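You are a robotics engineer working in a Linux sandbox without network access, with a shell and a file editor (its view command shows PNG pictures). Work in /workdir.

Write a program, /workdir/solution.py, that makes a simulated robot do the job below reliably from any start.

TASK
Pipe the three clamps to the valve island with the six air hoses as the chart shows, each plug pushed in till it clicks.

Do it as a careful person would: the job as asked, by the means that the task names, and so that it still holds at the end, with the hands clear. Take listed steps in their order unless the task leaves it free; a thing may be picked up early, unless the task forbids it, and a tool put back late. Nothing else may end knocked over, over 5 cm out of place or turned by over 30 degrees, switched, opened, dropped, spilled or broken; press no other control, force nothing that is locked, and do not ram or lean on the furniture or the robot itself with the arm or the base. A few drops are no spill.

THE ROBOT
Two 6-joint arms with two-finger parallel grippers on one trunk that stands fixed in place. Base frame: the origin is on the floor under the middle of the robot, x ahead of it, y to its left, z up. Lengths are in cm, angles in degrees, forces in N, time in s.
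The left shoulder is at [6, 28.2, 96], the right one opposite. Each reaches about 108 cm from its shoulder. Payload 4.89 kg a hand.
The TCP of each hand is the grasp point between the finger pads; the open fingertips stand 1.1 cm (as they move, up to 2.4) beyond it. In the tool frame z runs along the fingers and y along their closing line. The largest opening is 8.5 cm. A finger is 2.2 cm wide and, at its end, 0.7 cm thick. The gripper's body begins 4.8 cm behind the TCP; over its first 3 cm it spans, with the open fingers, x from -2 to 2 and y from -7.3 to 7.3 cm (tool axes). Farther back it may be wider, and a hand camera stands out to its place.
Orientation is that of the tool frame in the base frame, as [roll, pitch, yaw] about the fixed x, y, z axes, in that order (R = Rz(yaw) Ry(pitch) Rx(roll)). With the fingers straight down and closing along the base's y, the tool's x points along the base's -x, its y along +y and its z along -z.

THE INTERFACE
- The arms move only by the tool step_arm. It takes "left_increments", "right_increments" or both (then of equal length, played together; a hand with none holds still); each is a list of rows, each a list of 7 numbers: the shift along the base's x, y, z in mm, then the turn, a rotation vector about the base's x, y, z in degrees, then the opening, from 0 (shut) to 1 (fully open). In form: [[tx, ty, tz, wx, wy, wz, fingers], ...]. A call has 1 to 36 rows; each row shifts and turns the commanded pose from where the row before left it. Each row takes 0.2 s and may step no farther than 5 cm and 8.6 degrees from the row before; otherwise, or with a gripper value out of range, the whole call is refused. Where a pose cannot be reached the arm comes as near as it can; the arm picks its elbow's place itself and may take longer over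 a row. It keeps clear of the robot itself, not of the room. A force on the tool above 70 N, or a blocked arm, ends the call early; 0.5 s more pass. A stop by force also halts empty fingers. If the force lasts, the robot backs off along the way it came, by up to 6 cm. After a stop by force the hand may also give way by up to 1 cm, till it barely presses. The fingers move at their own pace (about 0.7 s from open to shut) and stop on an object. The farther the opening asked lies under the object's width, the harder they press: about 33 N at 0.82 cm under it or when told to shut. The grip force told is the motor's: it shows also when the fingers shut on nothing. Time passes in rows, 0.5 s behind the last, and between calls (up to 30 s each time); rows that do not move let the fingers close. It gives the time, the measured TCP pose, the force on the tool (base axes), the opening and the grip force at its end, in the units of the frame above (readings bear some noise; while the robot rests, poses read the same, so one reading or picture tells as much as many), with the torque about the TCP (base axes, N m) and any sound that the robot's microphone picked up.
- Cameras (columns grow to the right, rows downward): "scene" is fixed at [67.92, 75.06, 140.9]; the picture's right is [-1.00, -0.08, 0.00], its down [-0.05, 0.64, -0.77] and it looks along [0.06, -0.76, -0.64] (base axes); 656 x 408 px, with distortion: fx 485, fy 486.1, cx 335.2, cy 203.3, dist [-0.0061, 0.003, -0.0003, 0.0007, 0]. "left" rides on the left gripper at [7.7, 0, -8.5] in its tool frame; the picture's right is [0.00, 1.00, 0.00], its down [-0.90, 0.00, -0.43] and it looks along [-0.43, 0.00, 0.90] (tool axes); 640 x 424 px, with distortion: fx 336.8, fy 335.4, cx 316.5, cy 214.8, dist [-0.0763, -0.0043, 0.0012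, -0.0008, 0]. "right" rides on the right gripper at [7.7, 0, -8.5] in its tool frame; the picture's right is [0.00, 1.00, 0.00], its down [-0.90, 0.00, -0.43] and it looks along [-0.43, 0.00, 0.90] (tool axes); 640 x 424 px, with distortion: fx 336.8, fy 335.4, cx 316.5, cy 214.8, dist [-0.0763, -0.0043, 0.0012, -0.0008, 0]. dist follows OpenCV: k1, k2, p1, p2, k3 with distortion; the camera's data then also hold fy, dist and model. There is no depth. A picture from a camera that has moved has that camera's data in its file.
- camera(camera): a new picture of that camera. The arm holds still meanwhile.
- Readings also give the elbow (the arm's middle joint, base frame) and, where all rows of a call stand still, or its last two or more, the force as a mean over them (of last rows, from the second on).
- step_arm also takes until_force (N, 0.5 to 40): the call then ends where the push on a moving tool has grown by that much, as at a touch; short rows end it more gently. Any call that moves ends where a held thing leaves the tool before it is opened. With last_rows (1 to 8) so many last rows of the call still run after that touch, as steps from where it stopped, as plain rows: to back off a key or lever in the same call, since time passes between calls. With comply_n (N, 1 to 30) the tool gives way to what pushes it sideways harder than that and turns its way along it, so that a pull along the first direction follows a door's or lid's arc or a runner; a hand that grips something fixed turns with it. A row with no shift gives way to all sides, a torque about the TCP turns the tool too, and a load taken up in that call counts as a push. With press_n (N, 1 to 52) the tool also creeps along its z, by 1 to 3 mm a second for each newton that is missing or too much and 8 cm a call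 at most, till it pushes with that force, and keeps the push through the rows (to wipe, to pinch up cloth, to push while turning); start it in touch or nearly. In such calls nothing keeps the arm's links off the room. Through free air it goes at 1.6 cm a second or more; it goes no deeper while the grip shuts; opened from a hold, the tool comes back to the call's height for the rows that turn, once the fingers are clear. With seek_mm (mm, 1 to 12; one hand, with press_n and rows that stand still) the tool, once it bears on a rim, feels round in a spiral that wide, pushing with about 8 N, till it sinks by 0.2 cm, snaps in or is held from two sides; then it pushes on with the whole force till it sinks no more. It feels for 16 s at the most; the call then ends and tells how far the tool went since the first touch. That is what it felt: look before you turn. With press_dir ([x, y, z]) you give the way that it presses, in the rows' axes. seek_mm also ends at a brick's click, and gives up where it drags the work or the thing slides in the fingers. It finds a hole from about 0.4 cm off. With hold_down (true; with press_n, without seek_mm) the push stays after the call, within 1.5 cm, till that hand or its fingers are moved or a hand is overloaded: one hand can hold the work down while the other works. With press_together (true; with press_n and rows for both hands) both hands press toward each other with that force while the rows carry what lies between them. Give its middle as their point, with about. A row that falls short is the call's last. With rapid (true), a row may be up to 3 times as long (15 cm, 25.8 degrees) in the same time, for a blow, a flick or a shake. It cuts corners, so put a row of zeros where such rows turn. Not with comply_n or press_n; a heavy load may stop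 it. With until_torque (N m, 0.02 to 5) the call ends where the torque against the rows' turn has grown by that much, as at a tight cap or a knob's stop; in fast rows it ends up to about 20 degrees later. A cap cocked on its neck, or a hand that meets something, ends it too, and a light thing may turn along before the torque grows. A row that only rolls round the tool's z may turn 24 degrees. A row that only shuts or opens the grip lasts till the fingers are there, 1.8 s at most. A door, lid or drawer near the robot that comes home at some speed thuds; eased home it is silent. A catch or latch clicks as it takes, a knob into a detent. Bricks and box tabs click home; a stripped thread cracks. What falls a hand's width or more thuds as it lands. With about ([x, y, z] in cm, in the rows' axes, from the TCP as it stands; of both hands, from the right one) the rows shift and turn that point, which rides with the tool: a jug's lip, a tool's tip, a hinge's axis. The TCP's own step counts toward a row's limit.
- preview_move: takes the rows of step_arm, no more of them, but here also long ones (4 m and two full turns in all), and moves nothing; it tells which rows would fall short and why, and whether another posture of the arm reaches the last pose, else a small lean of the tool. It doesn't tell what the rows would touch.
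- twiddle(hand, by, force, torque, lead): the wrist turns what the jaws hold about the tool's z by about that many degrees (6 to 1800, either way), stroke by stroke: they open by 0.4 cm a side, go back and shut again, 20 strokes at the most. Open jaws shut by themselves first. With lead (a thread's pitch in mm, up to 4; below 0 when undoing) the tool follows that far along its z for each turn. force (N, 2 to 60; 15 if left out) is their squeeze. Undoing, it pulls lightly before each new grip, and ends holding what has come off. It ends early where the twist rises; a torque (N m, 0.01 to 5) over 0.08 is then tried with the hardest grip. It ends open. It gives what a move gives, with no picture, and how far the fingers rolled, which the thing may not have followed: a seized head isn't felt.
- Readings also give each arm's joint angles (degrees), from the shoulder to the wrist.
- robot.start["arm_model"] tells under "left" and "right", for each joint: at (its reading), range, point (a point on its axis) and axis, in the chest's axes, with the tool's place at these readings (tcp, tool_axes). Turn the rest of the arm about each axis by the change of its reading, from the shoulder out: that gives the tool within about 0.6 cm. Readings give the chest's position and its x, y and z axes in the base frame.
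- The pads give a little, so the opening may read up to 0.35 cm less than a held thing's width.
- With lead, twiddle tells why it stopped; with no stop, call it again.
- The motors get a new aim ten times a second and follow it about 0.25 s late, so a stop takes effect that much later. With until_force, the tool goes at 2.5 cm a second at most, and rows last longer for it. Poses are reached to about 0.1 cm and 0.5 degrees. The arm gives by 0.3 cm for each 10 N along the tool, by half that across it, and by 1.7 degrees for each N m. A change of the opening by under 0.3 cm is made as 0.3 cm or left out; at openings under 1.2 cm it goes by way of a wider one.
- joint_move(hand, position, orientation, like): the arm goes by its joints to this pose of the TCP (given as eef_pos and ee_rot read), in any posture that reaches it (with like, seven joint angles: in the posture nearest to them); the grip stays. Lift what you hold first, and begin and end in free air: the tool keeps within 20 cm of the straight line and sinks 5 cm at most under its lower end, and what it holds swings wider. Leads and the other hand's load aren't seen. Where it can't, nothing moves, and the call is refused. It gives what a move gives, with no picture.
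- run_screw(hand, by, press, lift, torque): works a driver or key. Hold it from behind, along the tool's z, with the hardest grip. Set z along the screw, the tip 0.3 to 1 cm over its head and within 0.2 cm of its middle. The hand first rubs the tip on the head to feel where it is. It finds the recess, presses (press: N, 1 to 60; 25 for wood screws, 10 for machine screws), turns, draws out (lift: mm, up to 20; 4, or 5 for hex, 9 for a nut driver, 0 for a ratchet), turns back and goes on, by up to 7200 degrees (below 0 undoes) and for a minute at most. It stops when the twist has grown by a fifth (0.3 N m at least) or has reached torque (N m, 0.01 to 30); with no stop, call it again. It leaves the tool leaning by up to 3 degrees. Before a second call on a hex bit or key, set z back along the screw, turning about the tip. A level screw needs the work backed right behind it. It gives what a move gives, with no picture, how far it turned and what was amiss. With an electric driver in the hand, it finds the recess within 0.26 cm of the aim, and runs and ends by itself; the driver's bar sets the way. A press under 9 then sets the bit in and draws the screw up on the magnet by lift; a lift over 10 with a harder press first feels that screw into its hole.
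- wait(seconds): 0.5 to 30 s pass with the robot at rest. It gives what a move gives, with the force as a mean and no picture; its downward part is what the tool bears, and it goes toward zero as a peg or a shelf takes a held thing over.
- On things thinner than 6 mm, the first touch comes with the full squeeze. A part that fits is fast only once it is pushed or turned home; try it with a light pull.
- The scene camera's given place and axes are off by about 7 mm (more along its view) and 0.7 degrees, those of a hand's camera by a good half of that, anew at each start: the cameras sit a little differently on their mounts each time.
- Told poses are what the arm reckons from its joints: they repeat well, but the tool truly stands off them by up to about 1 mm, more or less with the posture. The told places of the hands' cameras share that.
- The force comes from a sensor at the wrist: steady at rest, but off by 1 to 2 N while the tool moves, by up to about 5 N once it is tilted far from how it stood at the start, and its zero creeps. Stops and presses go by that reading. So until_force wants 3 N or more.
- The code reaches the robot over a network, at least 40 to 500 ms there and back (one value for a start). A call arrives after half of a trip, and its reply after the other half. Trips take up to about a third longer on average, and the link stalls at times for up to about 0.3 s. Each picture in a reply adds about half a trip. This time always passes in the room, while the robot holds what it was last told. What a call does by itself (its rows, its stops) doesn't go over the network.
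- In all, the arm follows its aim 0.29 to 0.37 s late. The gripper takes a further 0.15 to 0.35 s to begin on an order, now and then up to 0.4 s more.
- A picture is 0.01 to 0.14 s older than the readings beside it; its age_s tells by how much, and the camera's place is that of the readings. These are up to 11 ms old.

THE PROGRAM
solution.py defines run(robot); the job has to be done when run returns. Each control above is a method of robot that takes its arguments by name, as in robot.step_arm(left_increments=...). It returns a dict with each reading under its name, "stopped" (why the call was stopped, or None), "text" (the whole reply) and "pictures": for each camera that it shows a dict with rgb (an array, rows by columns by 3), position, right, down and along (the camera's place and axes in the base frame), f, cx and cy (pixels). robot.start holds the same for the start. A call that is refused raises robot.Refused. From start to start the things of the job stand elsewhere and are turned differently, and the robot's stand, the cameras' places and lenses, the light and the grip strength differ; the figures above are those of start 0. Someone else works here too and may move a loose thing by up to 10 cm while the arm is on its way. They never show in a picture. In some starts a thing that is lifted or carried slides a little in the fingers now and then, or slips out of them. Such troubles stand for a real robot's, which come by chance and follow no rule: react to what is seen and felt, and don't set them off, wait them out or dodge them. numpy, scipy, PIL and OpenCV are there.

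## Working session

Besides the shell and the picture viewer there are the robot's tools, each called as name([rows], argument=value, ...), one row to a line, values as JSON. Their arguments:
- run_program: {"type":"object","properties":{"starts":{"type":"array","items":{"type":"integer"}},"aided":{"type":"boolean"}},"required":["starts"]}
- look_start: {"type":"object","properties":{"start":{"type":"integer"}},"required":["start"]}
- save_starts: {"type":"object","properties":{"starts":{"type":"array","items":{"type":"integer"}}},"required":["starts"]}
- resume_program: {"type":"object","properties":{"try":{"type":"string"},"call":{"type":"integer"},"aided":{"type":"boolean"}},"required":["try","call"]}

Start 0 reads:
time: 0.0
left_eef_pos: [55.43, 28.48, 104.53]
left_ee_rot: [-180.0, 0.0, 180.0]
left_force: [0.0, 0.0, 0.0]
left_wrist_torque: [0.0, 0.0, 0.0]
left_opening: 8.53
left_finger_force: 0.0
left_joint angles: [0.1, 2.0, 0.0, 102.4, 104.3, 90.0, 0.1]
left_elbow: [7.51, 41.31, 138.51]
right_eef_pos: [51.49, -22.14, 111.15]
right_ee_rot: [-180.0, 0.0, 179.9]
right_force: [0.0, 0.0, 0.0]
right_wrist_torque: [0.0, 0.0, 0.0]
right_opening: 8.53
right_finger_force: 0.0
right_joint angles: [7.9, -1.7, 0.0, 96.3, 94.6, 90.0, 8.0]
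right_elbow: [4.61, -41.53, 138.5]
chest position: [0.03, 0.01, 96.01]
chest axes: [[1.0, -0.0002, 0.0], [0.0002, 1.0, 0.0], [0.0, 0.0, 1.0]]
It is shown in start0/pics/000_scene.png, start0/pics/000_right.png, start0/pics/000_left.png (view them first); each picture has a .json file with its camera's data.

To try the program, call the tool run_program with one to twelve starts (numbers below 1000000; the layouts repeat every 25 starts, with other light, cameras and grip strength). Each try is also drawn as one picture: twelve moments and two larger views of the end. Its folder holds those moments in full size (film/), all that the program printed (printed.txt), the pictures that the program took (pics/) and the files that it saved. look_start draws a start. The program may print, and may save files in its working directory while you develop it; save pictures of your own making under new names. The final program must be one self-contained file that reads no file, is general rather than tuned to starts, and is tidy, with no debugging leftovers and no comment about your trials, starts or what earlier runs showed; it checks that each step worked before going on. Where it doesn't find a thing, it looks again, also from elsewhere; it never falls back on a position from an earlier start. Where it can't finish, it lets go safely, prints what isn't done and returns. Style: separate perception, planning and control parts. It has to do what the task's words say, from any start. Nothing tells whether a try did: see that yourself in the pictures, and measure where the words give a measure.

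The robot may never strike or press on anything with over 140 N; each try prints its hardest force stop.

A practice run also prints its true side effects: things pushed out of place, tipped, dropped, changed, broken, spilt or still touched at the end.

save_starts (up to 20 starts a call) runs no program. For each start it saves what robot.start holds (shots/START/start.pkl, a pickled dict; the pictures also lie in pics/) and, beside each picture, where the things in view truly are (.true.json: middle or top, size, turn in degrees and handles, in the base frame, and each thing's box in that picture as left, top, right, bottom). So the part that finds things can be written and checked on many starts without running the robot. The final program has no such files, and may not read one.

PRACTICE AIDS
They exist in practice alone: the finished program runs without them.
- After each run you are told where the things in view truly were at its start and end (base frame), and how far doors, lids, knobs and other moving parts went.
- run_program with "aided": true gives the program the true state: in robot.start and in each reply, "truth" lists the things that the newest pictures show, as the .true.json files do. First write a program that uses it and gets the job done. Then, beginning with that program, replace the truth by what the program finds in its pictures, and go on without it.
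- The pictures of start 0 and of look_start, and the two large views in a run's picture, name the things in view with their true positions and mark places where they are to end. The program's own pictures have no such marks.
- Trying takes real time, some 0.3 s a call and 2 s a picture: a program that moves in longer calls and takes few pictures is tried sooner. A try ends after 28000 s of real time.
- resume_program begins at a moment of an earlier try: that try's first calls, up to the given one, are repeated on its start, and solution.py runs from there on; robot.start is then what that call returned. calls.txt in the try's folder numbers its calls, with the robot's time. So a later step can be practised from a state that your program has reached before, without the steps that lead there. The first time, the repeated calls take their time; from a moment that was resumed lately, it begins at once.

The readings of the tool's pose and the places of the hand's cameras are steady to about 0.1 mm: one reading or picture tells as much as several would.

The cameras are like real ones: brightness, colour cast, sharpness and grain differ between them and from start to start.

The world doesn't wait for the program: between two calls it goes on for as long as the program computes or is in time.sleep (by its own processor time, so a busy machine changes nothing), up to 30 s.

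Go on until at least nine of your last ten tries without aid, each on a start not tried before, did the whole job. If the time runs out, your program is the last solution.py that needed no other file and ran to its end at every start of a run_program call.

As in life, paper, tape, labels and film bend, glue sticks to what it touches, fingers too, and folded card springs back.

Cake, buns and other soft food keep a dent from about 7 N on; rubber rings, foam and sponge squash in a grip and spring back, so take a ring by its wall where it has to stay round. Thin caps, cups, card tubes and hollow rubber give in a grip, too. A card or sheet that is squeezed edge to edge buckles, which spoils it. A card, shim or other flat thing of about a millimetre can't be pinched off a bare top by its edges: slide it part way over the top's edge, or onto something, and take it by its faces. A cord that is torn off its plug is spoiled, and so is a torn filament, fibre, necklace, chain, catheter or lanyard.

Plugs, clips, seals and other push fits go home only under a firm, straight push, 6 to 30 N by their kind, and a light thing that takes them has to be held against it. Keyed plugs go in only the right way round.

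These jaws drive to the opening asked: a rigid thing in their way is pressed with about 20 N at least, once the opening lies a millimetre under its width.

```bash
cd /workdir; ls -laR . | head -50; nproc; free -g; python3 -c "import cv2, numpy, scipy; print(cv2.__version__, numpy.__version__, scipy.__version__)"
```

```text
.:
total 16
drwxr-xr-x  4 agent agent 4096 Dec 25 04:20 .
drwxr-xr-x 22 root  root  4096 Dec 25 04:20 ..
drwxr-xr-x  2 agent agent 4096 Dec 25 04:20 pics
drwxr-xr-x  3 agent agent 4096 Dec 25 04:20 start0

./pics:
total 8
drwxr-xr-x 2 agent agent 4096 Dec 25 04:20 .
drwxr-xr-x 4 agent agent 4096 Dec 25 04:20 ..

./start0:
total 12
drwxr-xr-x 3 agent agent 4096 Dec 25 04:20 .
drwxr-xr-x 4 agent agent 4096 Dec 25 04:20 ..
drwxr-xr-x 2 agent agent 4096 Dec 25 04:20 pics

./start0/pics:
total 1024
drwxr-xr-x 2 agent agent   4096 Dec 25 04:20 .
drwxr-xr-x 3 agent agent   4096 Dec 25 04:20 ..
-rw-r--r-- 1 agent agent    271 Jan  1  1970 000_left.json
-rw-r--r-- 1 agent agent 302354 Jan  1  1970 000_left.png
-rw-r--r-- 1 agent agent    273 Jan  1  1970 000_right.json
-rw-r--r-- 1 agent agent 343224 Jan  1  1970 000_right.png
-rw-r--r-- 1 agent agent    273 Jan  1  1970 000_scene.json
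-rw-r--r-- 1 agent agent 378166 Jan  1  1970 000_scene.png
2
               total        used        free      shared  buff/cache   available
Mem:               3           0           3           0           0           3
Swap:              0           0           0
4.12.0 2.3.5 1.16.1
```

View /workdir/start0/pics/000_scene.png

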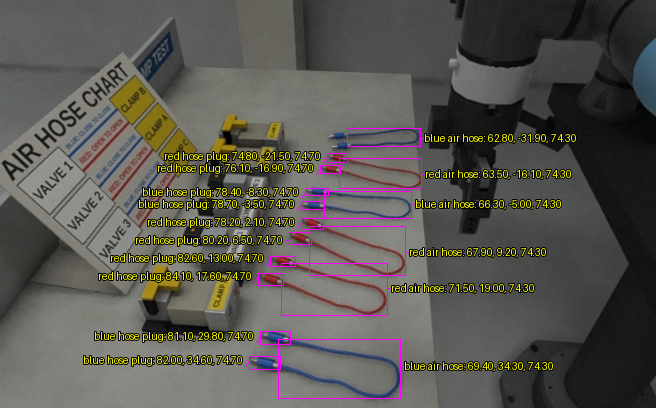

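View /workdir/start0/pics/000_right.png

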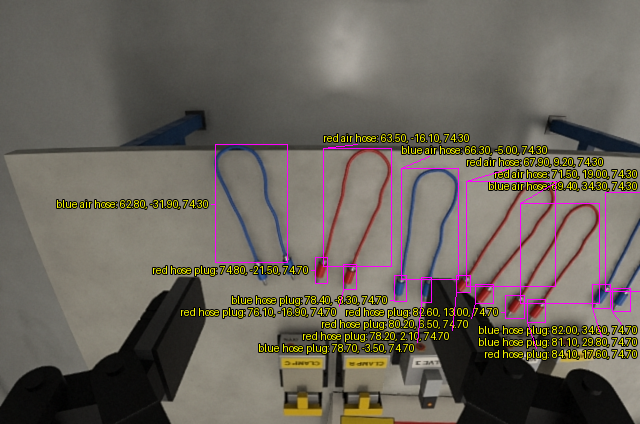

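View /workdir/start0/pics/000_left.png

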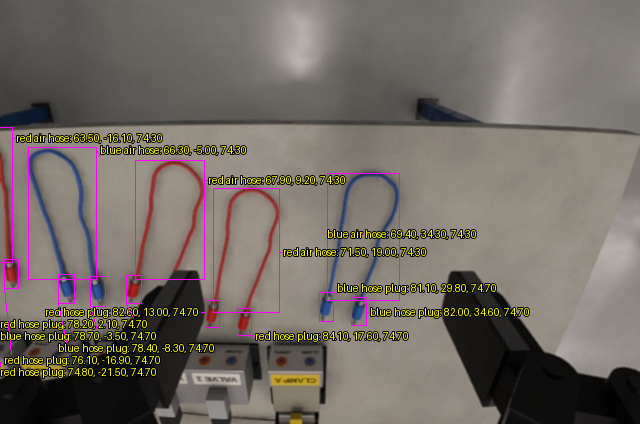

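save_starts(starts=[0,1,2,3,4,5,6,7,8,9,10,11])

```text
shots/0: start.pkl, pics/000_scene.true.json, pics/000_right.true.json, pics/000_left.true.json
shots/1: start.pkl, pics/000_scene.true.json, pics/000_right.true.json, pics/000_left.true.json
shots/2: start.pkl, pics/000_scene.true.json, pics/000_right.true.json, pics/000_left.true.json
shots/3: start.pkl, pics/000_scene.true.json, pics/000_right.true.json, pics/000_left.true.json
shots/4: start.pkl, pics/000_scene.true.json, pics/000_right.true.json, pics/000_left.true.json
shots/5: start.pkl, pics/000_scene.true.json, pics/000_right.true.json, pics/000_left.true.json
shots/6: start.pkl, pics/000_scene.true.json, pics/000_right.true.json, pics/000_left.true.json
shots/7: start.pkl, pics/000_scene.true.json, pics/000_right.true.json, pics/000_left.true.json
shots/8: start.pkl, pics/000_scene.true.json, pics/000_right.true.json, pics/000_left.true.json
shots/9: start.pkl, pics/000_scene.true.json, pics/000_right.true.json, pics/000_left.true.json
shots/10: start.pkl, pics/000_scene.true.json, pics/000_right.true.json, pics/000_left.true.json
shots/11: start.pkl, pics/000_scene.true.json, pics/000_right.true.json, pics/000_left.true.json
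```

```bash
cd /workdir; cat start0/pics/*.json; ls -R shots | head -40
```

```text
{"position": [47.77, 28.56, 112.93], "right": [0.002, 1.0, 0.0014], "down": [0.9036, -0.0024, 0.4283], "along": [0.4283, 0.0004, -0.9036], "f": 336.8, "cx": 316.5, "cy": 214.8, "fy": 335.4, "dist": [-0.0763, -0.0043, 0.0012, -0.0008, 0], "model": "radial", "age_s": 0.03}{"position": [43.76, -22.07, 119.63], "right": [0.0024, 1.0, 0.0022], "down": [0.9034, -0.0031, 0.4288], "along": [0.4288, 0.001, -0.9034], "f": 336.8, "cx": 316.5, "cy": 214.8, "fy": 335.4, "dist": [-0.0763, -0.0043, 0.0012, -0.0008, 0], "model": "radial", "age_s": 0.021}{"position": [67.92, 75.06, 140.9], "right": [-0.9971, -0.0759, 0.0], "down": [-0.0488, 0.6407, -0.7662], "along": [0.0582, -0.764, -0.6426], "f": 485.0, "cx": 335.2, "cy": 203.3, "fy": 486.1, "dist": [-0.0061, 0.003, -0.0003, 0.0007, 0], "model": "radial", "age_s": 0.105}shots:
0
1
10
11
2
3
4
5
6
7
8
9

shots/0:
pics
start.pkl

shots/0/pics:
000_left.json
000_left.png
000_left.true.json
000_right.json
000_right.png
000_right.true.json
000_scene.json
000_scene.png
000_scene.true.json

shots/1:
pics
start.pkl

shots/1/pics:
000_left.json
000_left.png
000_left.true.json
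000_right.json
000_right.png
000_right.true.json
```

```bash
cd /workdir; cat shots/0/pics/000_scene.true.json; echo; cat shots/0/pics/000_right.true.json | head -c 1500; echo; python3 -c "
import pickle
d=pickle.load(open('shots/0/start.pkl','rb'))
for k,v in d.items():
    if k=='pictures':
        for c,p in v.items(): print(c,{a:(b if a!='rgb' else b.shape) for a,b in p.items()})
    else: print(k,repr(v))
"
```

```text
{"time_s": 0.0, "things": [{"name": "blue air hose", "centre": [69.4, 34.3, 74.3], "corners": [[79.7, 35.0, 74.7], [62.6, 38.2, 74.2], [61.3, 33.5, 74.2], [78.8, 30.2, 74.7]], "top_z": 74.7, "box": [278, 339, 400, 398]}, {"name": "blue hose plug", "centre": [82.0, 34.6, 74.7], "size": [1.5, 1.5, 4.9], "yaw": -100.0, "tilt": 90, "foot_top_z": [74.0, 75.5], "box": [249, 356, 280, 369]}, {"name": "blue hose plug", "centre": [81.1, 29.8, 74.7], "size": [1.5, 1.5, 4.9], "yaw": -100.0, "tilt": 90, "foot_top_z": [74.0, 75.5], "box": [260, 331, 290, 344]}, {"name": "red air hose", "centre": [71.5, 19.0, 74.3], "corners": [[81.8, 18.3, 74.7], [64.9, 23.2, 74.2], [63.4, 19.1, 74.2], [80.4, 13.7, 74.7]], "top_z": 74.7, "box": [281, 263, 387, 315]}, {"name": "red hose plug", "centre": [84.1, 17.6, 74.7], "size": [1.5, 1.5, 4.9], "yaw": -107.0, "tilt": 90, "foot_top_z": [74.0, 75.5], "box": [258, 273, 283, 285]}, {"name": "red hose plug", "centre": [82.6, 13.0, 74.7], "size": [1.5, 1.5, 4.9], "yaw": -107.0, "tilt": 90, "foot_top_z": [74.0, 75.5], "box": [270, 256, 295, 266]}, {"name": "red air hose", "centre": [67.9, 9.2, 74.3], "corners": [[78.0, 7.5, 74.7], [61.7, 14.1, 74.2], [59.7, 10.2, 74.2], [76.1, 3.1, 74.7]], "top_z": 74.7, "box": [309, 226, 405, 275]}, {"name": "red hose plug", "centre": [80.2, 6.5, 74.7], "size": [1.5, 1.5, 4.9], "yaw": -113.0, "tilt":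 90, "foot_top_z": [74.0, 75.5], "box": [289, 232, 311, 244]}, {"name": "red hose plug", "centre": [78.2, 2.1, 74.7], "size": [1.5, 1.5, 4.9], "yaw": -113.0, "tilt": 90, "foot_top_z": [74.0, 75.5], "box": [301, 218, 323, 229]}, {"name": "blue air hose", "centre": [66.3, -5.0, 74.3], "corners": [[76.4, -3.3, 74.7], [59.1, -2.0, 74.2], [58.3, -6.8, 74.2], [76.1, -8.1, 74.7]], "top_z": 74.7, "box": [324, 191, 411, 218]}, {"name": "blue hose plug", "centre": [78.7, -3.5, 74.7], "size": [1.5, 1.5, 4.9], "yaw": -94.0, "tilt": 90, "foot_top_z": [74.0, 75.5], "box": [301, 201, 324, 209]}, {"name": "blue hose plug", "centre": [78.4, -8.3, 74.7], "size": [1.5, 1.5, 4.9], "yaw": -94.0, "tilt": 90, "foot_top_z": [74.0, 75.5], "box": [305, 188, 328, 195]}, {"name": "red air hose", "centre": [63.5, -16.1, 74.3], "corners": [[73.8, -16.3, 74.7], [56.7, -12.1, 74.2], [55.3, -16.3, 74.2], [72.6, -20.9, 74.7]], "top_z": 74.7, "box": [339, 158, 421, 188]}, {"name": "red hose plug", "centre": [76.1, -16.9, 74.7], "size": [1.5, 1.5, 4.9], "yaw": -105.0, "tilt": 90, "foot_top_z": [74.0, 75.5], "box": [320, 165, 340, 173]}, {"name": "red hose plug", "centre": [74.8, -21.5, 74.7], "size": [1.5, 1.5, 4.9], "yaw": -105.0, "tilt": 90, "foot_top_z": [74.0, 75.5], "box": [327, 153, 347, 162]}, {"name": "blue air hose", "centre": [62.8, -31.9, 74.3], "corners": [[73.1, -31.7, 74.7], [71.9, -27.1, 74.7], [55.1, -31.2, 74.2], [55.8, -36.0, 74.2]], "top_z": 74.7, "box": [347, 128, 420, 146]}]}
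{"time_s": 0.0, "things": [{"name": "blue air hose", "centre": [69.4, 34.3, 74.3], "corners": [[79.7, 35.0, 74.7], [62.6, 38.2, 74.2], [61.3, 33.5, 74.2], [78.8, 30.2, 74.7]], "top_z": 74.7, "box": [605, 192, 665, 291]}, {"name": "blue hose plug", "centre": [82.0, 34.6, 74.7], "size": [1.5, 1.5, 4.9], "yaw": -100.0, "tilt": 90, "foot_top_z": [74.0, 75.5], "box": [612, 288, 630, 311]}, {"name": "blue hose plug", "centre": [81.1, 29.8, 74.7], "size": [1.5, 1.5, 4.9], "yaw": -100.0, "tilt": 90, "foot_top_z": [74.0, 75.5], "box": [592, 284, 610, 308]}, {"name": "red air hose", "centre": [71.5, 19.0, 74.3], "corners": [[81.8, 18.3, 74.7], [64.9, 23.2, 74.2], [63.4, 19.1, 74.2], [80.4, 13.7, 74.7]], "top_z": 74.7, "box": [520, 203, 599, 303]}, {"name": "red hose plug", "centre": [84.1, 17.6, 74.7], "size": [1.5, 1.5, 4.9], "yaw": -107.0, "tilt": 90, "foot_top_z": [74.0, 75.5], "box": [527, 299, 545, 322]}, {"name": "red hose plug", "centre": [82.6, 13.0, 74.7], "size": [1.5, 1.5, 4.9], "yaw": -107.0, "tilt": 90, "foot_top_z": [74.0, 75.5], "box": [505, 295, 524, 318]}, {"name": "red air hose", "centre": [67.9, 9.2, 74.3], "corners": [[78.0, 7.5, 74.7], [61.7, 14.1, 74.2], [59.7, 10.2, 74.2], [76.1, 3.1, 74.7]], "top_z": 74.7, "box": [466, 181, 555, 286]}, {"name": "red hose plug", "centre": [80.2, 6.5, 74.7], "size": [1.5, 1.5, 4.9], "yaw": -113.0, "tilt": 90, "foot_top_z": [74.0, 75.5], "box": [475, 284, 493, 303]}, {"name": "red hose plug", "centre": [78.2, 2.1, 74.7], "size": [1
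stopped None
text 'time: 0.0\nleft_eef_pos: [55.43, 28.48, 104.53]\nleft_ee_rot: [-180.0, 0.0, 180.0]\nleft_force: [0.0, 0.0, 0.0]\nleft_wrist_torque: [0.0, 0.0, 0.0]\nleft_opening: 8.53\nleft_finger_force: 0.0\nleft_joint angles: [0.1, 2.0, 0.0, 102.4, 104.3, 90.0, 0.1]\nleft_elbow: [7.51, 41.31, 138.51]\nright_eef_pos: [51.49, -22.14, 111.15]\nright_ee_rot: [-180.0, 0.0, 179.9]\nright_force: [0.0, 0.0, 0.0]\nright_wrist_torque: [0.0, 0.0, 0.0]\nright_opening: 8.53\nright_finger_force: 0.0\nright_joint angles: [7.9, -1.7, 0.0, 96.3, 94.6, 90.0, 8.0]\nright_elbow: [4.61, -41.53, 138.5]\nchest position: [0.03, 0.01, 96.01]\nchest axes: [[1.0, -0.0002, 0.0], [0.0002, 1.0, 0.0], [0.0, 0.0, 1.0]]'
time 0.0
left_eef_pos [55.43, 28.48, 104.53]
left_ee_rot [-180.0, 0.0, 180.0]
left_force [0.0, 0.0, 0.0]
left_wrist_torque [0.0, 0.0, 0.0]
left_opening 8.53
left_finger_force 0.0
left_joint angles [0.1, 2.0, 0.0, 102.4, 104.3, 90.0, 0.1]
left_elbow [7.51, 41.31, 138.51]
right_eef_pos [51.49, -22.14, 111.15]
right_ee_rot [-180.0, 0.0, 179.9]
right_force [0.0, 0.0, 0.0]
right_wrist_torque [0.0, 0.0, 0.0]
right_opening 8.53
right_finger_force 0.0
right_joint angles [7.9, -1.7, 0.0, 96.3, 94.6, 90.0, 8.0]
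right_elbow [4.61, -41.53, 138.5]
chest position [0.03, 0.01, 96.01]
chest axes [[1.0, -0.0002, 0.0], [0.0002, 1.0, 0.0], [0.0, 0.0, 1.0]]
scene {'position': array([ 67.92,  75.06, 140.9 ]), 'right': array([-0.9971, -0.0759,  0.    ]), 'down': array([-0.0488,  0.6407, -0.7662]), 'along': array([ 0.0582, -0.764 , -0.6426]), 'f': 485.0, 'cx': 335.2, 'cy': 203.3, 'fy': 486.1, 'dist': array([-0.0061,  0.003 , -0.0003,  0.0007,  0.    ]), 'model': 'radial', 'age_s': 0.105, 'rgb': (408, 656, 3)}
right {'position': array([ 43.76, -22.07, 119.63]), 'right': array([0.0024, 1.    , 0.0022]), 'down': array([ 0.9034, -0.0031,  0.4288]), 'along': array([ 0.4288,  0.001 , -0.9034]), 'f': 336.8, 'cx': 316.5, 'cy': 214.8, 'fy': 335.4, 'dist': array([-0.0763, -0.0043,  0.0012, -0.0008,  0.    ]), 'model': 'radial', 'age_s': 0.021, 'rgb': (424, 640, 3)}
left {'position': array([ 47.77,  28.56, 112.93]), 'right': array([0.002 , 1.    , 0.0014]), 'down': array([ 0.9036, -0.0024,  0.4283]), 'along': array([ 4.283e-01,  4.000e-04, -9.036e-01]), 'f': 336.8, 'cx': 316.5, 'cy': 214.8, 'fy': 335.4, 'dist': array([-0.0763, -0.0043,  0.0012, -0.0008,  0.    ]), 'model': 'radial', 'age_s': 0.03, 'rgb': (424, 640, 3)}
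arm_model {'left': {'at': [0.11, 1.98, 0.0, 102.37, 104.33, 90.01, 0.08], 'range': [[-170.0, 170.0], [-95.0, 112.0], [0.0, 0.0], [2.0, 164.0], [-66.0, 273.0], [-170.0, 170.0], [-175.0, 175.0]], 'point': [[6.0, 42.0, 0.0], [5.97, 28.2, 0.0], [5.97, 28.2, 0.0], [7.47, 41.3, 42.47], [45.45, 41.23, 32.76], [45.42, 28.53, 32.76], [55.42, 28.51, 22.76]], 'axis': [[0.0, 0.0, -1.0], [0.0019, 1.0, 0.0], [0.0, 0.0, 0.0], [0.0019, 1.0, 0.0], [-0.0019, -1.0, 0.0], [1.0, -0.0019, -0.0004], [0.0004, -0.0001, 1.0]], 'slides': [False, False, False, False, False, False, False], 'tcp': [55.41, 28.51, 8.55], 'tool_axes': [[-1.0, 0.0005, 0.0004], [0.0005, 1.0, 0.0001], [-0.0004, 0.0001, -1.0]]}, 'right': {'at': [7.9, -1.72, 0.0, 96.28, 94.57, 89.95, 7.97], 'range': [[-170.0, 170.0], [-95.0, 112.0], [0.0, 0.0], [2.0, 164.0], [-66.0, 273.0], [-170.0, 170.0], [-175.0, 175.0]], 'point': [[6.0, -42.0, 0.0], [4.1, -28.33, 0.0], [4.1, -28.33, 0.0], [4.64, -41.48, 42.48], [43.34, -36.11, 39.36], [41.6, -23.53, 39.36], [51.5, -22.15, 29.37]], 'axis': [[0.0, 0.0, 1.0], [-0.1375, 0.9905, 0.0], [0.0, 0.0, 0.0], [-0.1375, 0.9905, 0.0], [0.1375, -0.9905, 0.0], [-0.9905, -0.1375, -0.0001], [0.0, 0.0008, -1.0]], 'slides': [False, False, False, False, False, False, False], 'tcp': [51.5, -22.13, 15.16], 'tool_axes': [[-1.0, 0.0011, 0.0], [0.0011, 1.0, 0.0008], [0.0, 0.0008, -1.0]]}}
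```

```bash
cd /workdir; mkdir -p v; python3 -c "
import cv2,numpy as np
ims=[cv2.imread(f'shots/{i}/pics/000_scene.png') for i in range(12)]
cv2.imwrite('v/a.png',np.vstack([np.hstack(ims[i:i+3]) for i in range(0,12,3)]))
cv2.imwrite('v/b.png',cv2.resize(ims[0],None,fx=2.5,fy=2.5,interpolation=cv2.INTER_CUBIC))
"
```

```text
(no output)
```

View /workdir/v/a.png

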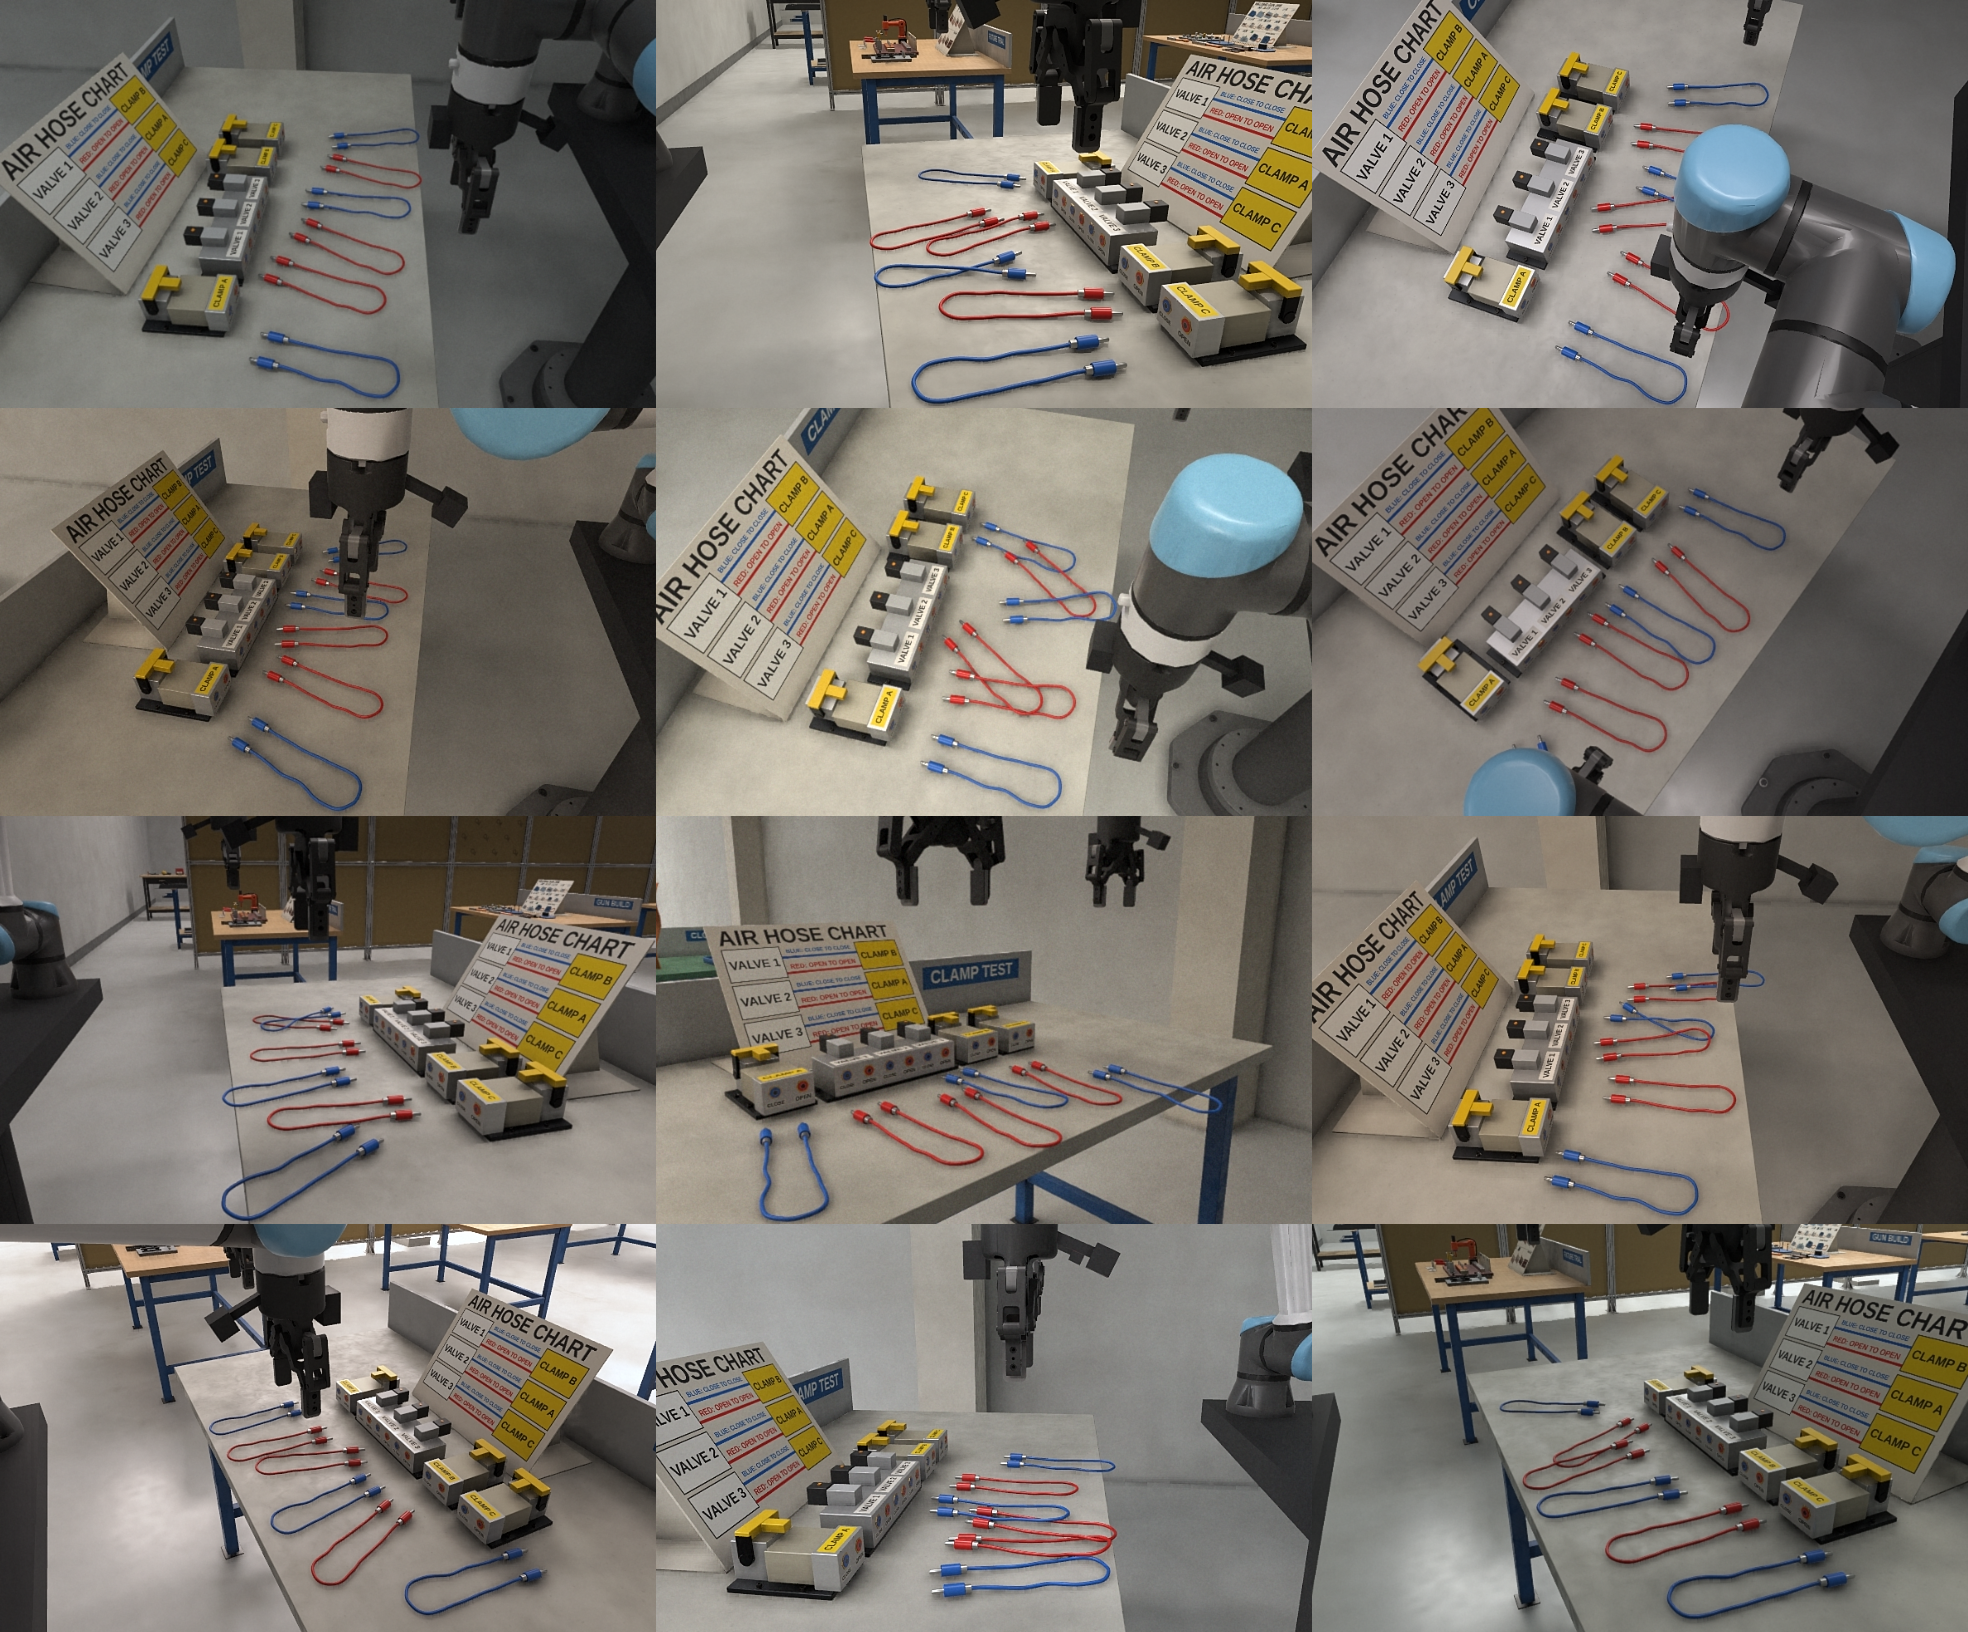

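View /workdir/v/b.png

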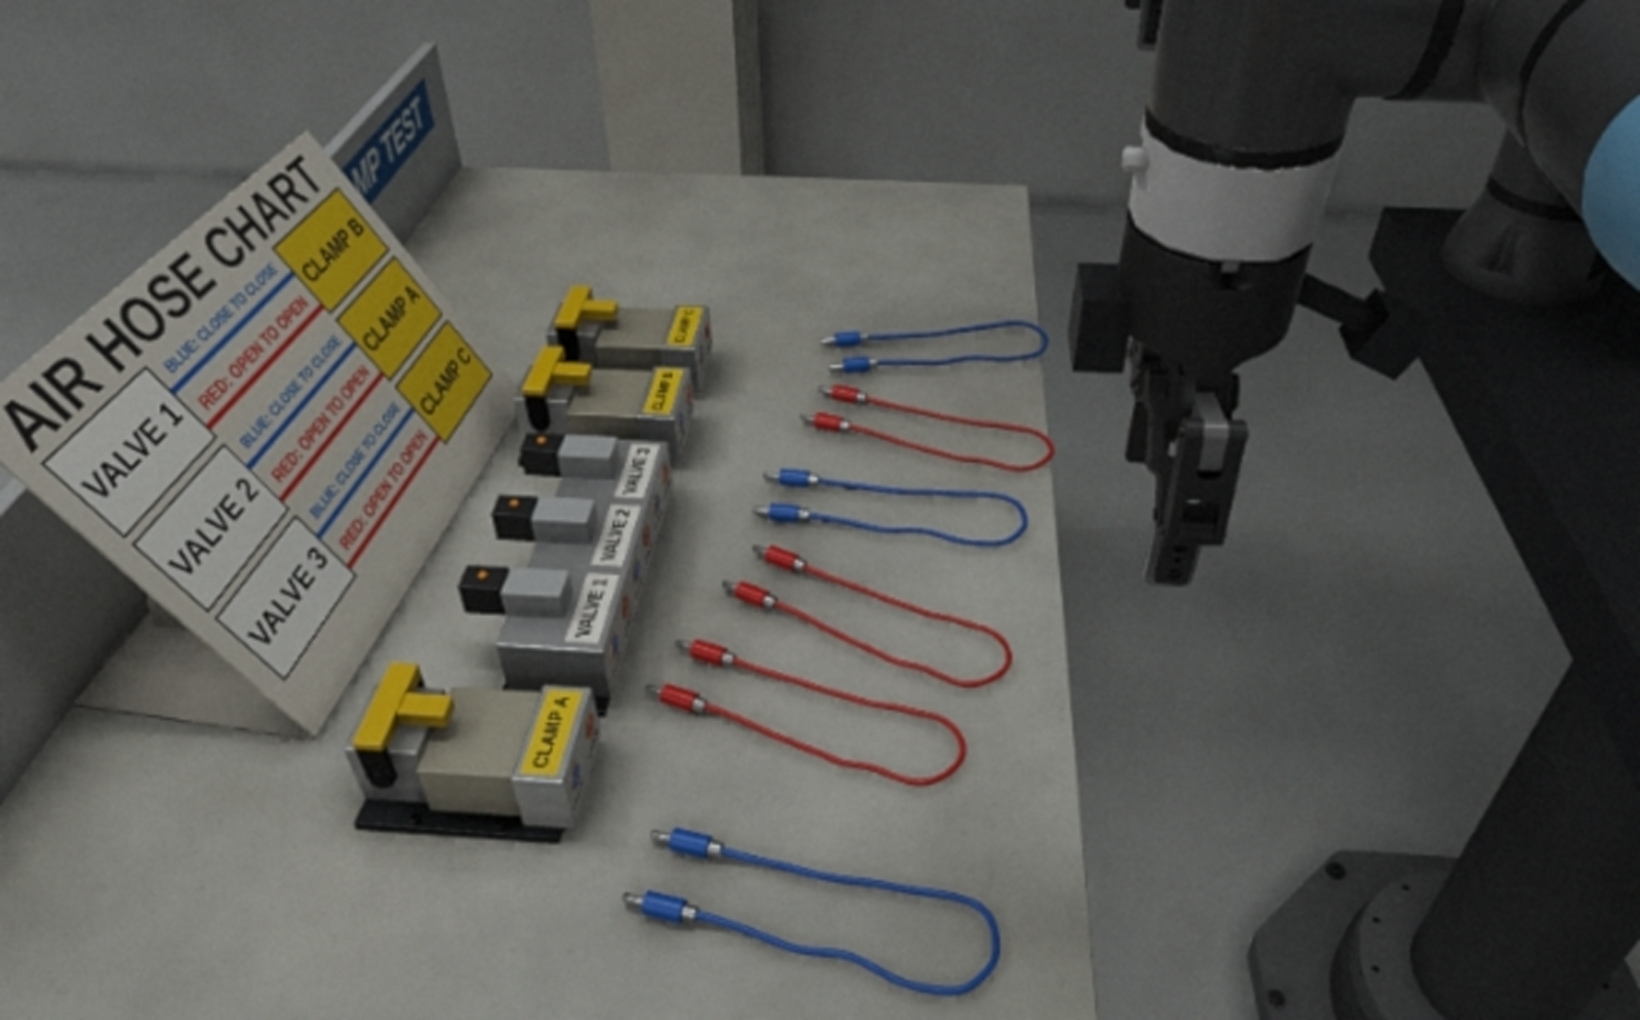

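save_starts(starts=[12,13,14,15,16,17,18,19,20,21,22,23,24,25,26,50])

```text
shots/12: start.pkl, pics/000_scene.true.json, pics/000_right.true.json, pics/000_left.true.json
shots/13: start.pkl, pics/000_scene.true.json, pics/000_right.true.json, pics/000_left.true.json
shots/14: start.pkl, pics/000_scene.true.json, pics/000_right.true.json, pics/000_left.true.json
shots/15: start.pkl, pics/000_scene.true.json, pics/000_right.true.json, pics/000_left.true.json
shots/16: start.pkl, pics/000_scene.true.json, pics/000_right.true.json, pics/000_left.true.json
shots/17: start.pkl, pics/000_scene.true.json, pics/000_right.true.json, pics/000_left.true.json
shots/18: start.pkl, pics/000_scene.true.json, pics/000_right.true.json, pics/000_left.true.json
shots/19: start.pkl, pics/000_scene.true.json, pics/000_right.true.json, pics/000_left.true.json
shots/20: start.pkl, pics/000_scene.true.json, pics/000_right.true.json, pics/000_left.true.json
shots/21: start.pkl, pics/000_scene.true.json, pics/000_right.true.json, pics/000_left.true.json
shots/22: start.pkl, pics/000_scene.true.json, pics/000_right.true.json, pics/000_left.true.json
shots/23: start.pkl, pics/000_scene.true.json, pics/000_right.true.json, pics/000_left.true.json
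shots/24: start.pkl, pics/000_scene.true.json, pics/000_right.true.json, pics/000_left.true.json
shots/25: start.pkl, pics/000_scene.true.json, pics/000_right.true.json, pics/000_left.true.json
shots/26: start.pkl, pics/000_scene.true.json, pics/000_right.true.json, pics/000_left.true.json
shots/50: start.pkl, pics/000_scene.true.json, pics/000_right.true.json, pics/000_left.true.json
```

```bash
cd /workdir; python3 -c "
import cv2,numpy as np
L=[12, 13, 14, 15, 16, 17, 18, 19, 20, 21, 22, 23, 24, 25, 26]
ims=[cv2.imread(f'shots/{i}/pics/000_scene.png') for i in L]
cv2.imwrite('v/a.png',np.vstack([np.hstack(ims[i:i+3]) for i in range(0,15,3)]))
"
python3 -c "
import json,pickle
for i in list(range(27))+[50]:
    d=pickle.load(open(f'shots/{i}/start.pkl','rb'))
    P=set()
    for c in ['scene','left','right']:
        t=json.load(open(f'shots/{i}/pics/000_{c}.true.json'))
        for x in t['things']:
            if 'plug' in x['name']: P.add((x['centre'][1],x['centre'][0],x['centre'][2],x['name'][0],x['yaw']))
    names={x['name'] for x in t['things']}
    print(i,d['chest position'],d['left_eef_pos'],d['right_eef_pos'],d['pictures']['left']['f'],len(P))
    print('    ',' '.join(f'{p[3]}({p[1]:.0f},{p[0]:.0f},{p[2]},{p[4]:.0f})' for p in sorted(P,reverse=True)))
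print(names)
"
```

```text
0 [0.03, 0.01, 96.01] [55.43, 28.48, 104.53] [51.49, -22.14, 111.15] 336.8 10
     b(82,35,74.7,-100) b(81,30,74.7,-100) r(84,18,74.7,-107) r(83,13,74.7,-107) r(80,6,74.7,-113) r(78,2,74.7,-113) b(79,-4,74.7,-94) b(78,-8,74.7,-94) r(76,-17,74.7,-105) r(75,-22,74.7,-105)
1 [-0.01, -0.01, 96.01] [65.87, 36.31, 105.99] [67.15, -27.38, 102.22] 336.8 10
     b(81,35,74.7,-121) b(79,31,74.7,-121) r(70,18,74.7,-75) r(78,14,74.7,-84) r(71,13,74.7,-75) r(79,10,74.7,-84) b(70,-0,74.9,104) b(70,-6,74.7,69) r(79,-13,74.7,-106) r(78,-18,74.7,-105)
2 [0.01, -0.01, 96.0] [59.7, 21.83, 105.82] [63.17, -26.49, 106.81] 336.8 10
     b(79,27,74.7,-95) b(78,22,74.7,-95) r(75,12,74.7,-101) r(74,7,74.7,-101) r(81,3,74.7,-63) r(83,-1,74.7,-63) b(76,-8,74.8,-93) b(76,-13,74.7,-93) r(81,-19,74.7,-79) r(82,-23,74.7,-79)
3 [-0.0, 0.0, 96.01] [63.34, 27.52, 108.09] [67.94, -33.82, 104.17] 336.8 10
     b(82,29,74.7,-111) b(81,24,74.7,-111) r(82,13,74.7,-107) r(80,8,74.7,-107) r(82,4,74.7,-76) r(83,-1,74.7,-76) b(84,-9,74.7,-89) b(84,-14,74.7,-89) r(80,-19,74.7,-102) r(79,-24,74.7,-102)
4 [0.01, -0.01, 96.01] [56.47, 35.47, 109.53] [52.71, -18.98, 111.35] 336.8 10
     b(80,37,74.7,-94) b(80,32,74.7,-94) r(80,24,74.7,-84) r(80,19,74.8,-90) r(84,13,74.7,-125) r(82,9,74.7,-122) b(73,5,74.7,-73) b(75,1,74.8,-74) r(78,-11,74.7,-121) r(74,-15,74.8,-127)
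5 [0.01, 0.01, 95.99] [52.76, 34.32, 107.51] [55.65, -22.86, 109.55] 336.8 10
     b(69,35,74.7,-122) b(66,31,74.7,-122) r(70,24,74.7,-77) r(71,20,74.7,-77) r(74,11,74.7,-83) r(74,6,74.7,-83) b(73,2,74.7,-86) b(73,-2,74.7,-86) r(71,-11,74.7,-98) r(71,-16,74.7,-98)
6 [0.01, -0.01, 96.02] [53.72, 15.97, 107.52] [59.82, -33.91, 104.43] 336.8 10
     b(77,26,74.7,126) b(78,21,74.8,93) r(77,15,74.7,-119) r(73,11,74.7,-118) r(76,1,74.7,-96) r(75,-4,74.7,-96) b(69,-12,74.7,-82) b(69,-17,74.7,-82) r(76,-26,74.7,-97) r(75,-30,74.7,-97)
7 [-0.0, 0.01, 96.02] [52.77, 29.81, 106.03] [65.8, -19.47, 105.27] 336.8 10
     b(77,42,74.7,-110) b(75,37,74.7,-110) r(74,29,74.7,-87) r(75,24,74.7,-87) r(71,16,74.7,-94) r(71,11,74.7,-94) b(78,9,74.7,-79) b(79,4,74.7,-79) r(74,-4,74.7,-96) r(74,-8,74.7,-96)
8 [0.01, 0.0, 95.99] [58.59, 18.76, 111.39] [48.68, -27.75, 109.53] 336.8 10
     b(80,24,74.7,-100) b(80,19,74.7,-100) r(73,7,74.7,-94) r(73,2,74.7,-94) r(76,-4,74.7,-77) r(77,-8,74.7,-79) b(76,-16,74.7,88) b(74,-19,74.9,54) r(72,-23,74.7,-83) r(72,-27,74.7,-81)
9 [0.01, 0.01, 95.99] [61.43, 32.11, 109.15] [53.48, -16.98, 107.96] 336.8 10
     b(72,37,74.7,-90) b(72,32,74.7,-90) r(73,23,74.7,-93) r(72,18,74.7,-98) r(77,12,74.7,-110) r(75,7,74.7,-108) b(74,2,74.7,-83) b(74,-3,74.7,-83) r(74,-7,74.7,-68) r(76,-12,74.7,-68)
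10 [-0.01, 0.01, 96.0] [56.93, 38.87, 102.78] [59.13, -13.09, 105.71] 336.8 10
     b(65,37,74.7,-72) b(67,33,74.7,-72) r(67,25,74.7,-91) r(66,24,74.7,-83) r(65,18,74.7,-101) b(72,14,74.7,-93) r(65,14,74.7,-97) b(73,9,74.7,-95) r(71,3,74.7,-90) r(71,-2,74.7,-90)
11 [-0.0, -0.01, 96.0] [56.34, 36.42, 110.85] [64.11, -20.69, 106.68] 336.8 10
     b(68,38,74.7,-124) b(66,34,74.7,-124) r(71,26,74.7,-63) r(73,21,74.7,-63) r(66,16,74.8,-76) r(67,11,74.7,-80) b(68,0,74.7,-99) b(67,-5,74.7,-99) r(73,-12,74.7,-92) r(73,-17,74.7,-92)
12 [0.01, -0.0, 95.99] [63.23, 19.82, 101.59] [69.51, -30.71, 104.25] 336.8 10
     b(91,33,74.7,-77) b(92,29,74.7,-77) r(77,14,74.7,-94) r(77,9,74.7,-94) r(78,4,74.7,-95) r(78,-1,74.7,-95) b(82,-8,74.7,-94) b(82,-12,74.7,-94) r(73,-17,74.7,-105) r(72,-21,74.7,-105)
13 [0.01, -0.01, 96.0] [55.23, 23.16, 109.14] [64.52, -31.6, 110.96] 336.8 10
     b(72,26,74.8,-50) b(76,20,74.8,-59) r(79,13,74.7,-103) r(77,7,74.7,-107) r(76,1,74.7,-111) r(74,-4,74.7,-111) b(73,-8,74.8,-96) r(62,-11,74.8,-84) b(72,-13,74.7,-96) r(63,-16,74.7,-85)
14 [-0.02, 0.01, 96.0] [61.54, 37.35, 108.1] [53.08, -18.13, 111.15] 336.8 10
     b(79,38,74.7,-80) b(80,33,74.7,-80) r(77,26,74.7,-91) r(77,23,74.7,-88) r(76,13,74.9,65) r(75,10,74.7,36) b(70,5,74.7,-78) b(72,0,74.7,-74) r(69,-8,74.7,-110) r(67,-12,74.7,-110)
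15 [0.0, -0.0, 96.0] [69.59, 29.63, 102.81] [68.11, -30.5, 107.2] 336.8 10
     r(70,12,74.7,-86) b(63,12,74.7,-96) r(70,7,74.7,-86) b(62,7,74.7,-96) r(69,0,74.7,-92) r(69,-4,74.7,-92) b(75,-10,74.7,-84) b(75,-14,74.7,-84) r(69,-17,74.7,-66) r(71,-22,74.8,-72)
16 [0.0, -0.0, 95.99] [63.19, 17.28, 104.95] [69.85, -39.11, 103.86] 336.8 10
     b(75,24,74.7,-115) b(73,20,74.7,-115) r(80,13,74.7,-58) r(83,9,74.7,-53) r(83,-1,74.7,113) r(82,-6,74.8,77) b(82,-8,74.7,-93) b(82,-13,74.7,-93) r(78,-21,74.8,-48) r(82,-24,74.8,-49)
17 [-0.0, -0.0, 96.01] [57.47, 30.2, 102.86] [63.05, -21.98, 106.27] 336.8 10
     b(83,33,74.7,-82) b(83,28,74.7,-81) r(76,16,74.7,-119) r(74,12,74.7,-119) r(82,9,74.7,-104) r(80,4,74.7,-104) b(83,-6,74.7,-91) b(83,-10,74.7,-91) r(76,-14,74.8,-72) r(77,-18,74.9,-74)
18 [0.0, -0.0, 96.01] [64.23, 34.38, 102.75] [59.59, -21.26, 103.21] 336.8 10
     b(76,34,74.7,-124) b(73,30,74.7,-124) r(80,22,74.7,-94) r(79,17,74.7,-94) r(72,12,74.7,-78) r(72,9,74.7,-69) b(71,2,74.7,-94) b(72,-2,74.7,-93) r(77,-12,74.7,-84) r(78,-16,74.7,-84)
19 [0.01, -0.01, 96.01] [62.23, 22.61, 102.13] [62.42, -33.9, 102.82] 336.8 10
     b(75,32,74.7,-55) b(78,28,74.7,-55) r(68,14,74.7,-88) r(68,9,74.7,-88) r(66,1,74.7,-76) r(67,-3,74.7,-76) b(64,-10,74.7,-73) b(65,-15,74.8,-68) r(75,-18,74.7,-90) r(75,-22,74.7,-91)
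20 [0.0, 0.0, 96.01] [60.76, 40.34, 111.38] [61.09, -15.28, 109.06] 336.8 10
     b(74,38,74.7,-97) b(74,34,74.7,-97) r(76,23,74.7,-110) r(74,19,74.7,-110) r(72,10,74.7,-121) r(70,6,74.7,-121) b(77,4,74.7,-106) b(76,-1,74.7,-106) r(77,-9,74.7,-72) r(78,-14,74.7,-75)
21 [-0.01, -0.0, 96.0] [60.38, 22.02, 104.15] [64.0, -32.97, 103.64] 336.8 10
     b(82,26,74.7,-71) b(84,22,74.7,-71) r(74,7,74.7,-54) r(77,3,74.7,-55) r(84,-1,74.7,-121) r(81,-5,74.7,-121) b(78,-11,74.8,-126) b(74,-14,74.7,-128) r(79,-24,74.7,-80) r(80,-29,74.7,-80)
22 [-0.01, -0.01, 96.0] [58.02, 30.39, 106.58] [61.29, -22.71, 106.96] 336.8 10
     b(79,34,74.7,-115) b(76,30,74.7,-115) r(79,18,74.7,-105) r(77,13,74.7,-105) r(75,7,74.7,-63) r(77,2,74.7,-63) b(71,-3,74.7,-112) b(69,-7,74.7,-112) r(78,-15,74.7,-104) r(77,-20,74.7,-104)
23 [-0.01, -0.01, 95.99] [62.16, 42.87, 104.47] [53.99, -15.2, 102.05] 336.8 10
     b(77,40,74.7,-86) b(78,36,74.7,-87) r(72,28,74.7,-57) r(74,27,74.7,-43) r(78,14,74.7,-101) r(78,13,74.7,-96) b(75,6,74.7,-63) b(77,2,74.7,-64) r(75,-6,74.7,-54) r(78,-10,74.7,-59)
24 [-0.01, -0.0, 95.99] [51.78, 34.02, 107.51] [57.02, -19.02, 109.94] 336.8 10
     b(70,37,74.7,-70) b(71,33,74.8,-67) r(80,25,74.7,-117) r(77,21,74.7,-118) r(78,17,74.7,-96) r(77,12,74.7,-96) b(72,0,74.7,-95) r(62,-2,74.7,-91) b(72,-4,74.7,-95) r(62,-6,74.7,-92)
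25 [-0.0, -0.01, 96.01] [66.33, 31.59, 106.81] [53.02, -18.18, 103.51] 336.8 10
     b(82,35,74.7,-100) b(81,30,74.7,-100) r(84,18,74.7,-107) r(83,13,74.7,-107) r(80,6,74.7,-113) r(78,2,74.7,-113) b(79,-4,74.7,-94) b(78,-8,74.7,-94) r(76,-17,74.7,-105) r(75,-22,74.7,-105)
26 [0.01, 0.0, 96.0] [61.44, 33.96, 111.77] [64.01, -28.8, 110.09] 336.8 10
     b(81,35,74.7,-121) b(79,31,74.7,-121) r(70,18,74.7,-75) r(78,14,74.7,-84) r(71,13,74.7,-75) r(79,10,74.7,-84) b(70,-0,74.9,104) b(70,-6,74.7,69) r(79,-13,74.7,-106) r(78,-18,74.7,-105)
50 [0.02, -0.01, 96.0] [52.95, 18.29, 106.19] [52.46, -19.58, 109.1] 336.8 10
     b(82,35,74.7,-100) b(81,30,74.7,-100) r(84,18,74.7,-107) r(83,13,74.7,-107) r(80,7,74.7,-113) r(78,2,74.7,-113) b(79,-3,74.7,-94) b(78,-8,74.7,-94) r(76,-17,74.7,-105) r(75,-22,74.7,-105)
{'blue hose plug', 'red air hose', 'red hose plug', 'blue air hose'}
```

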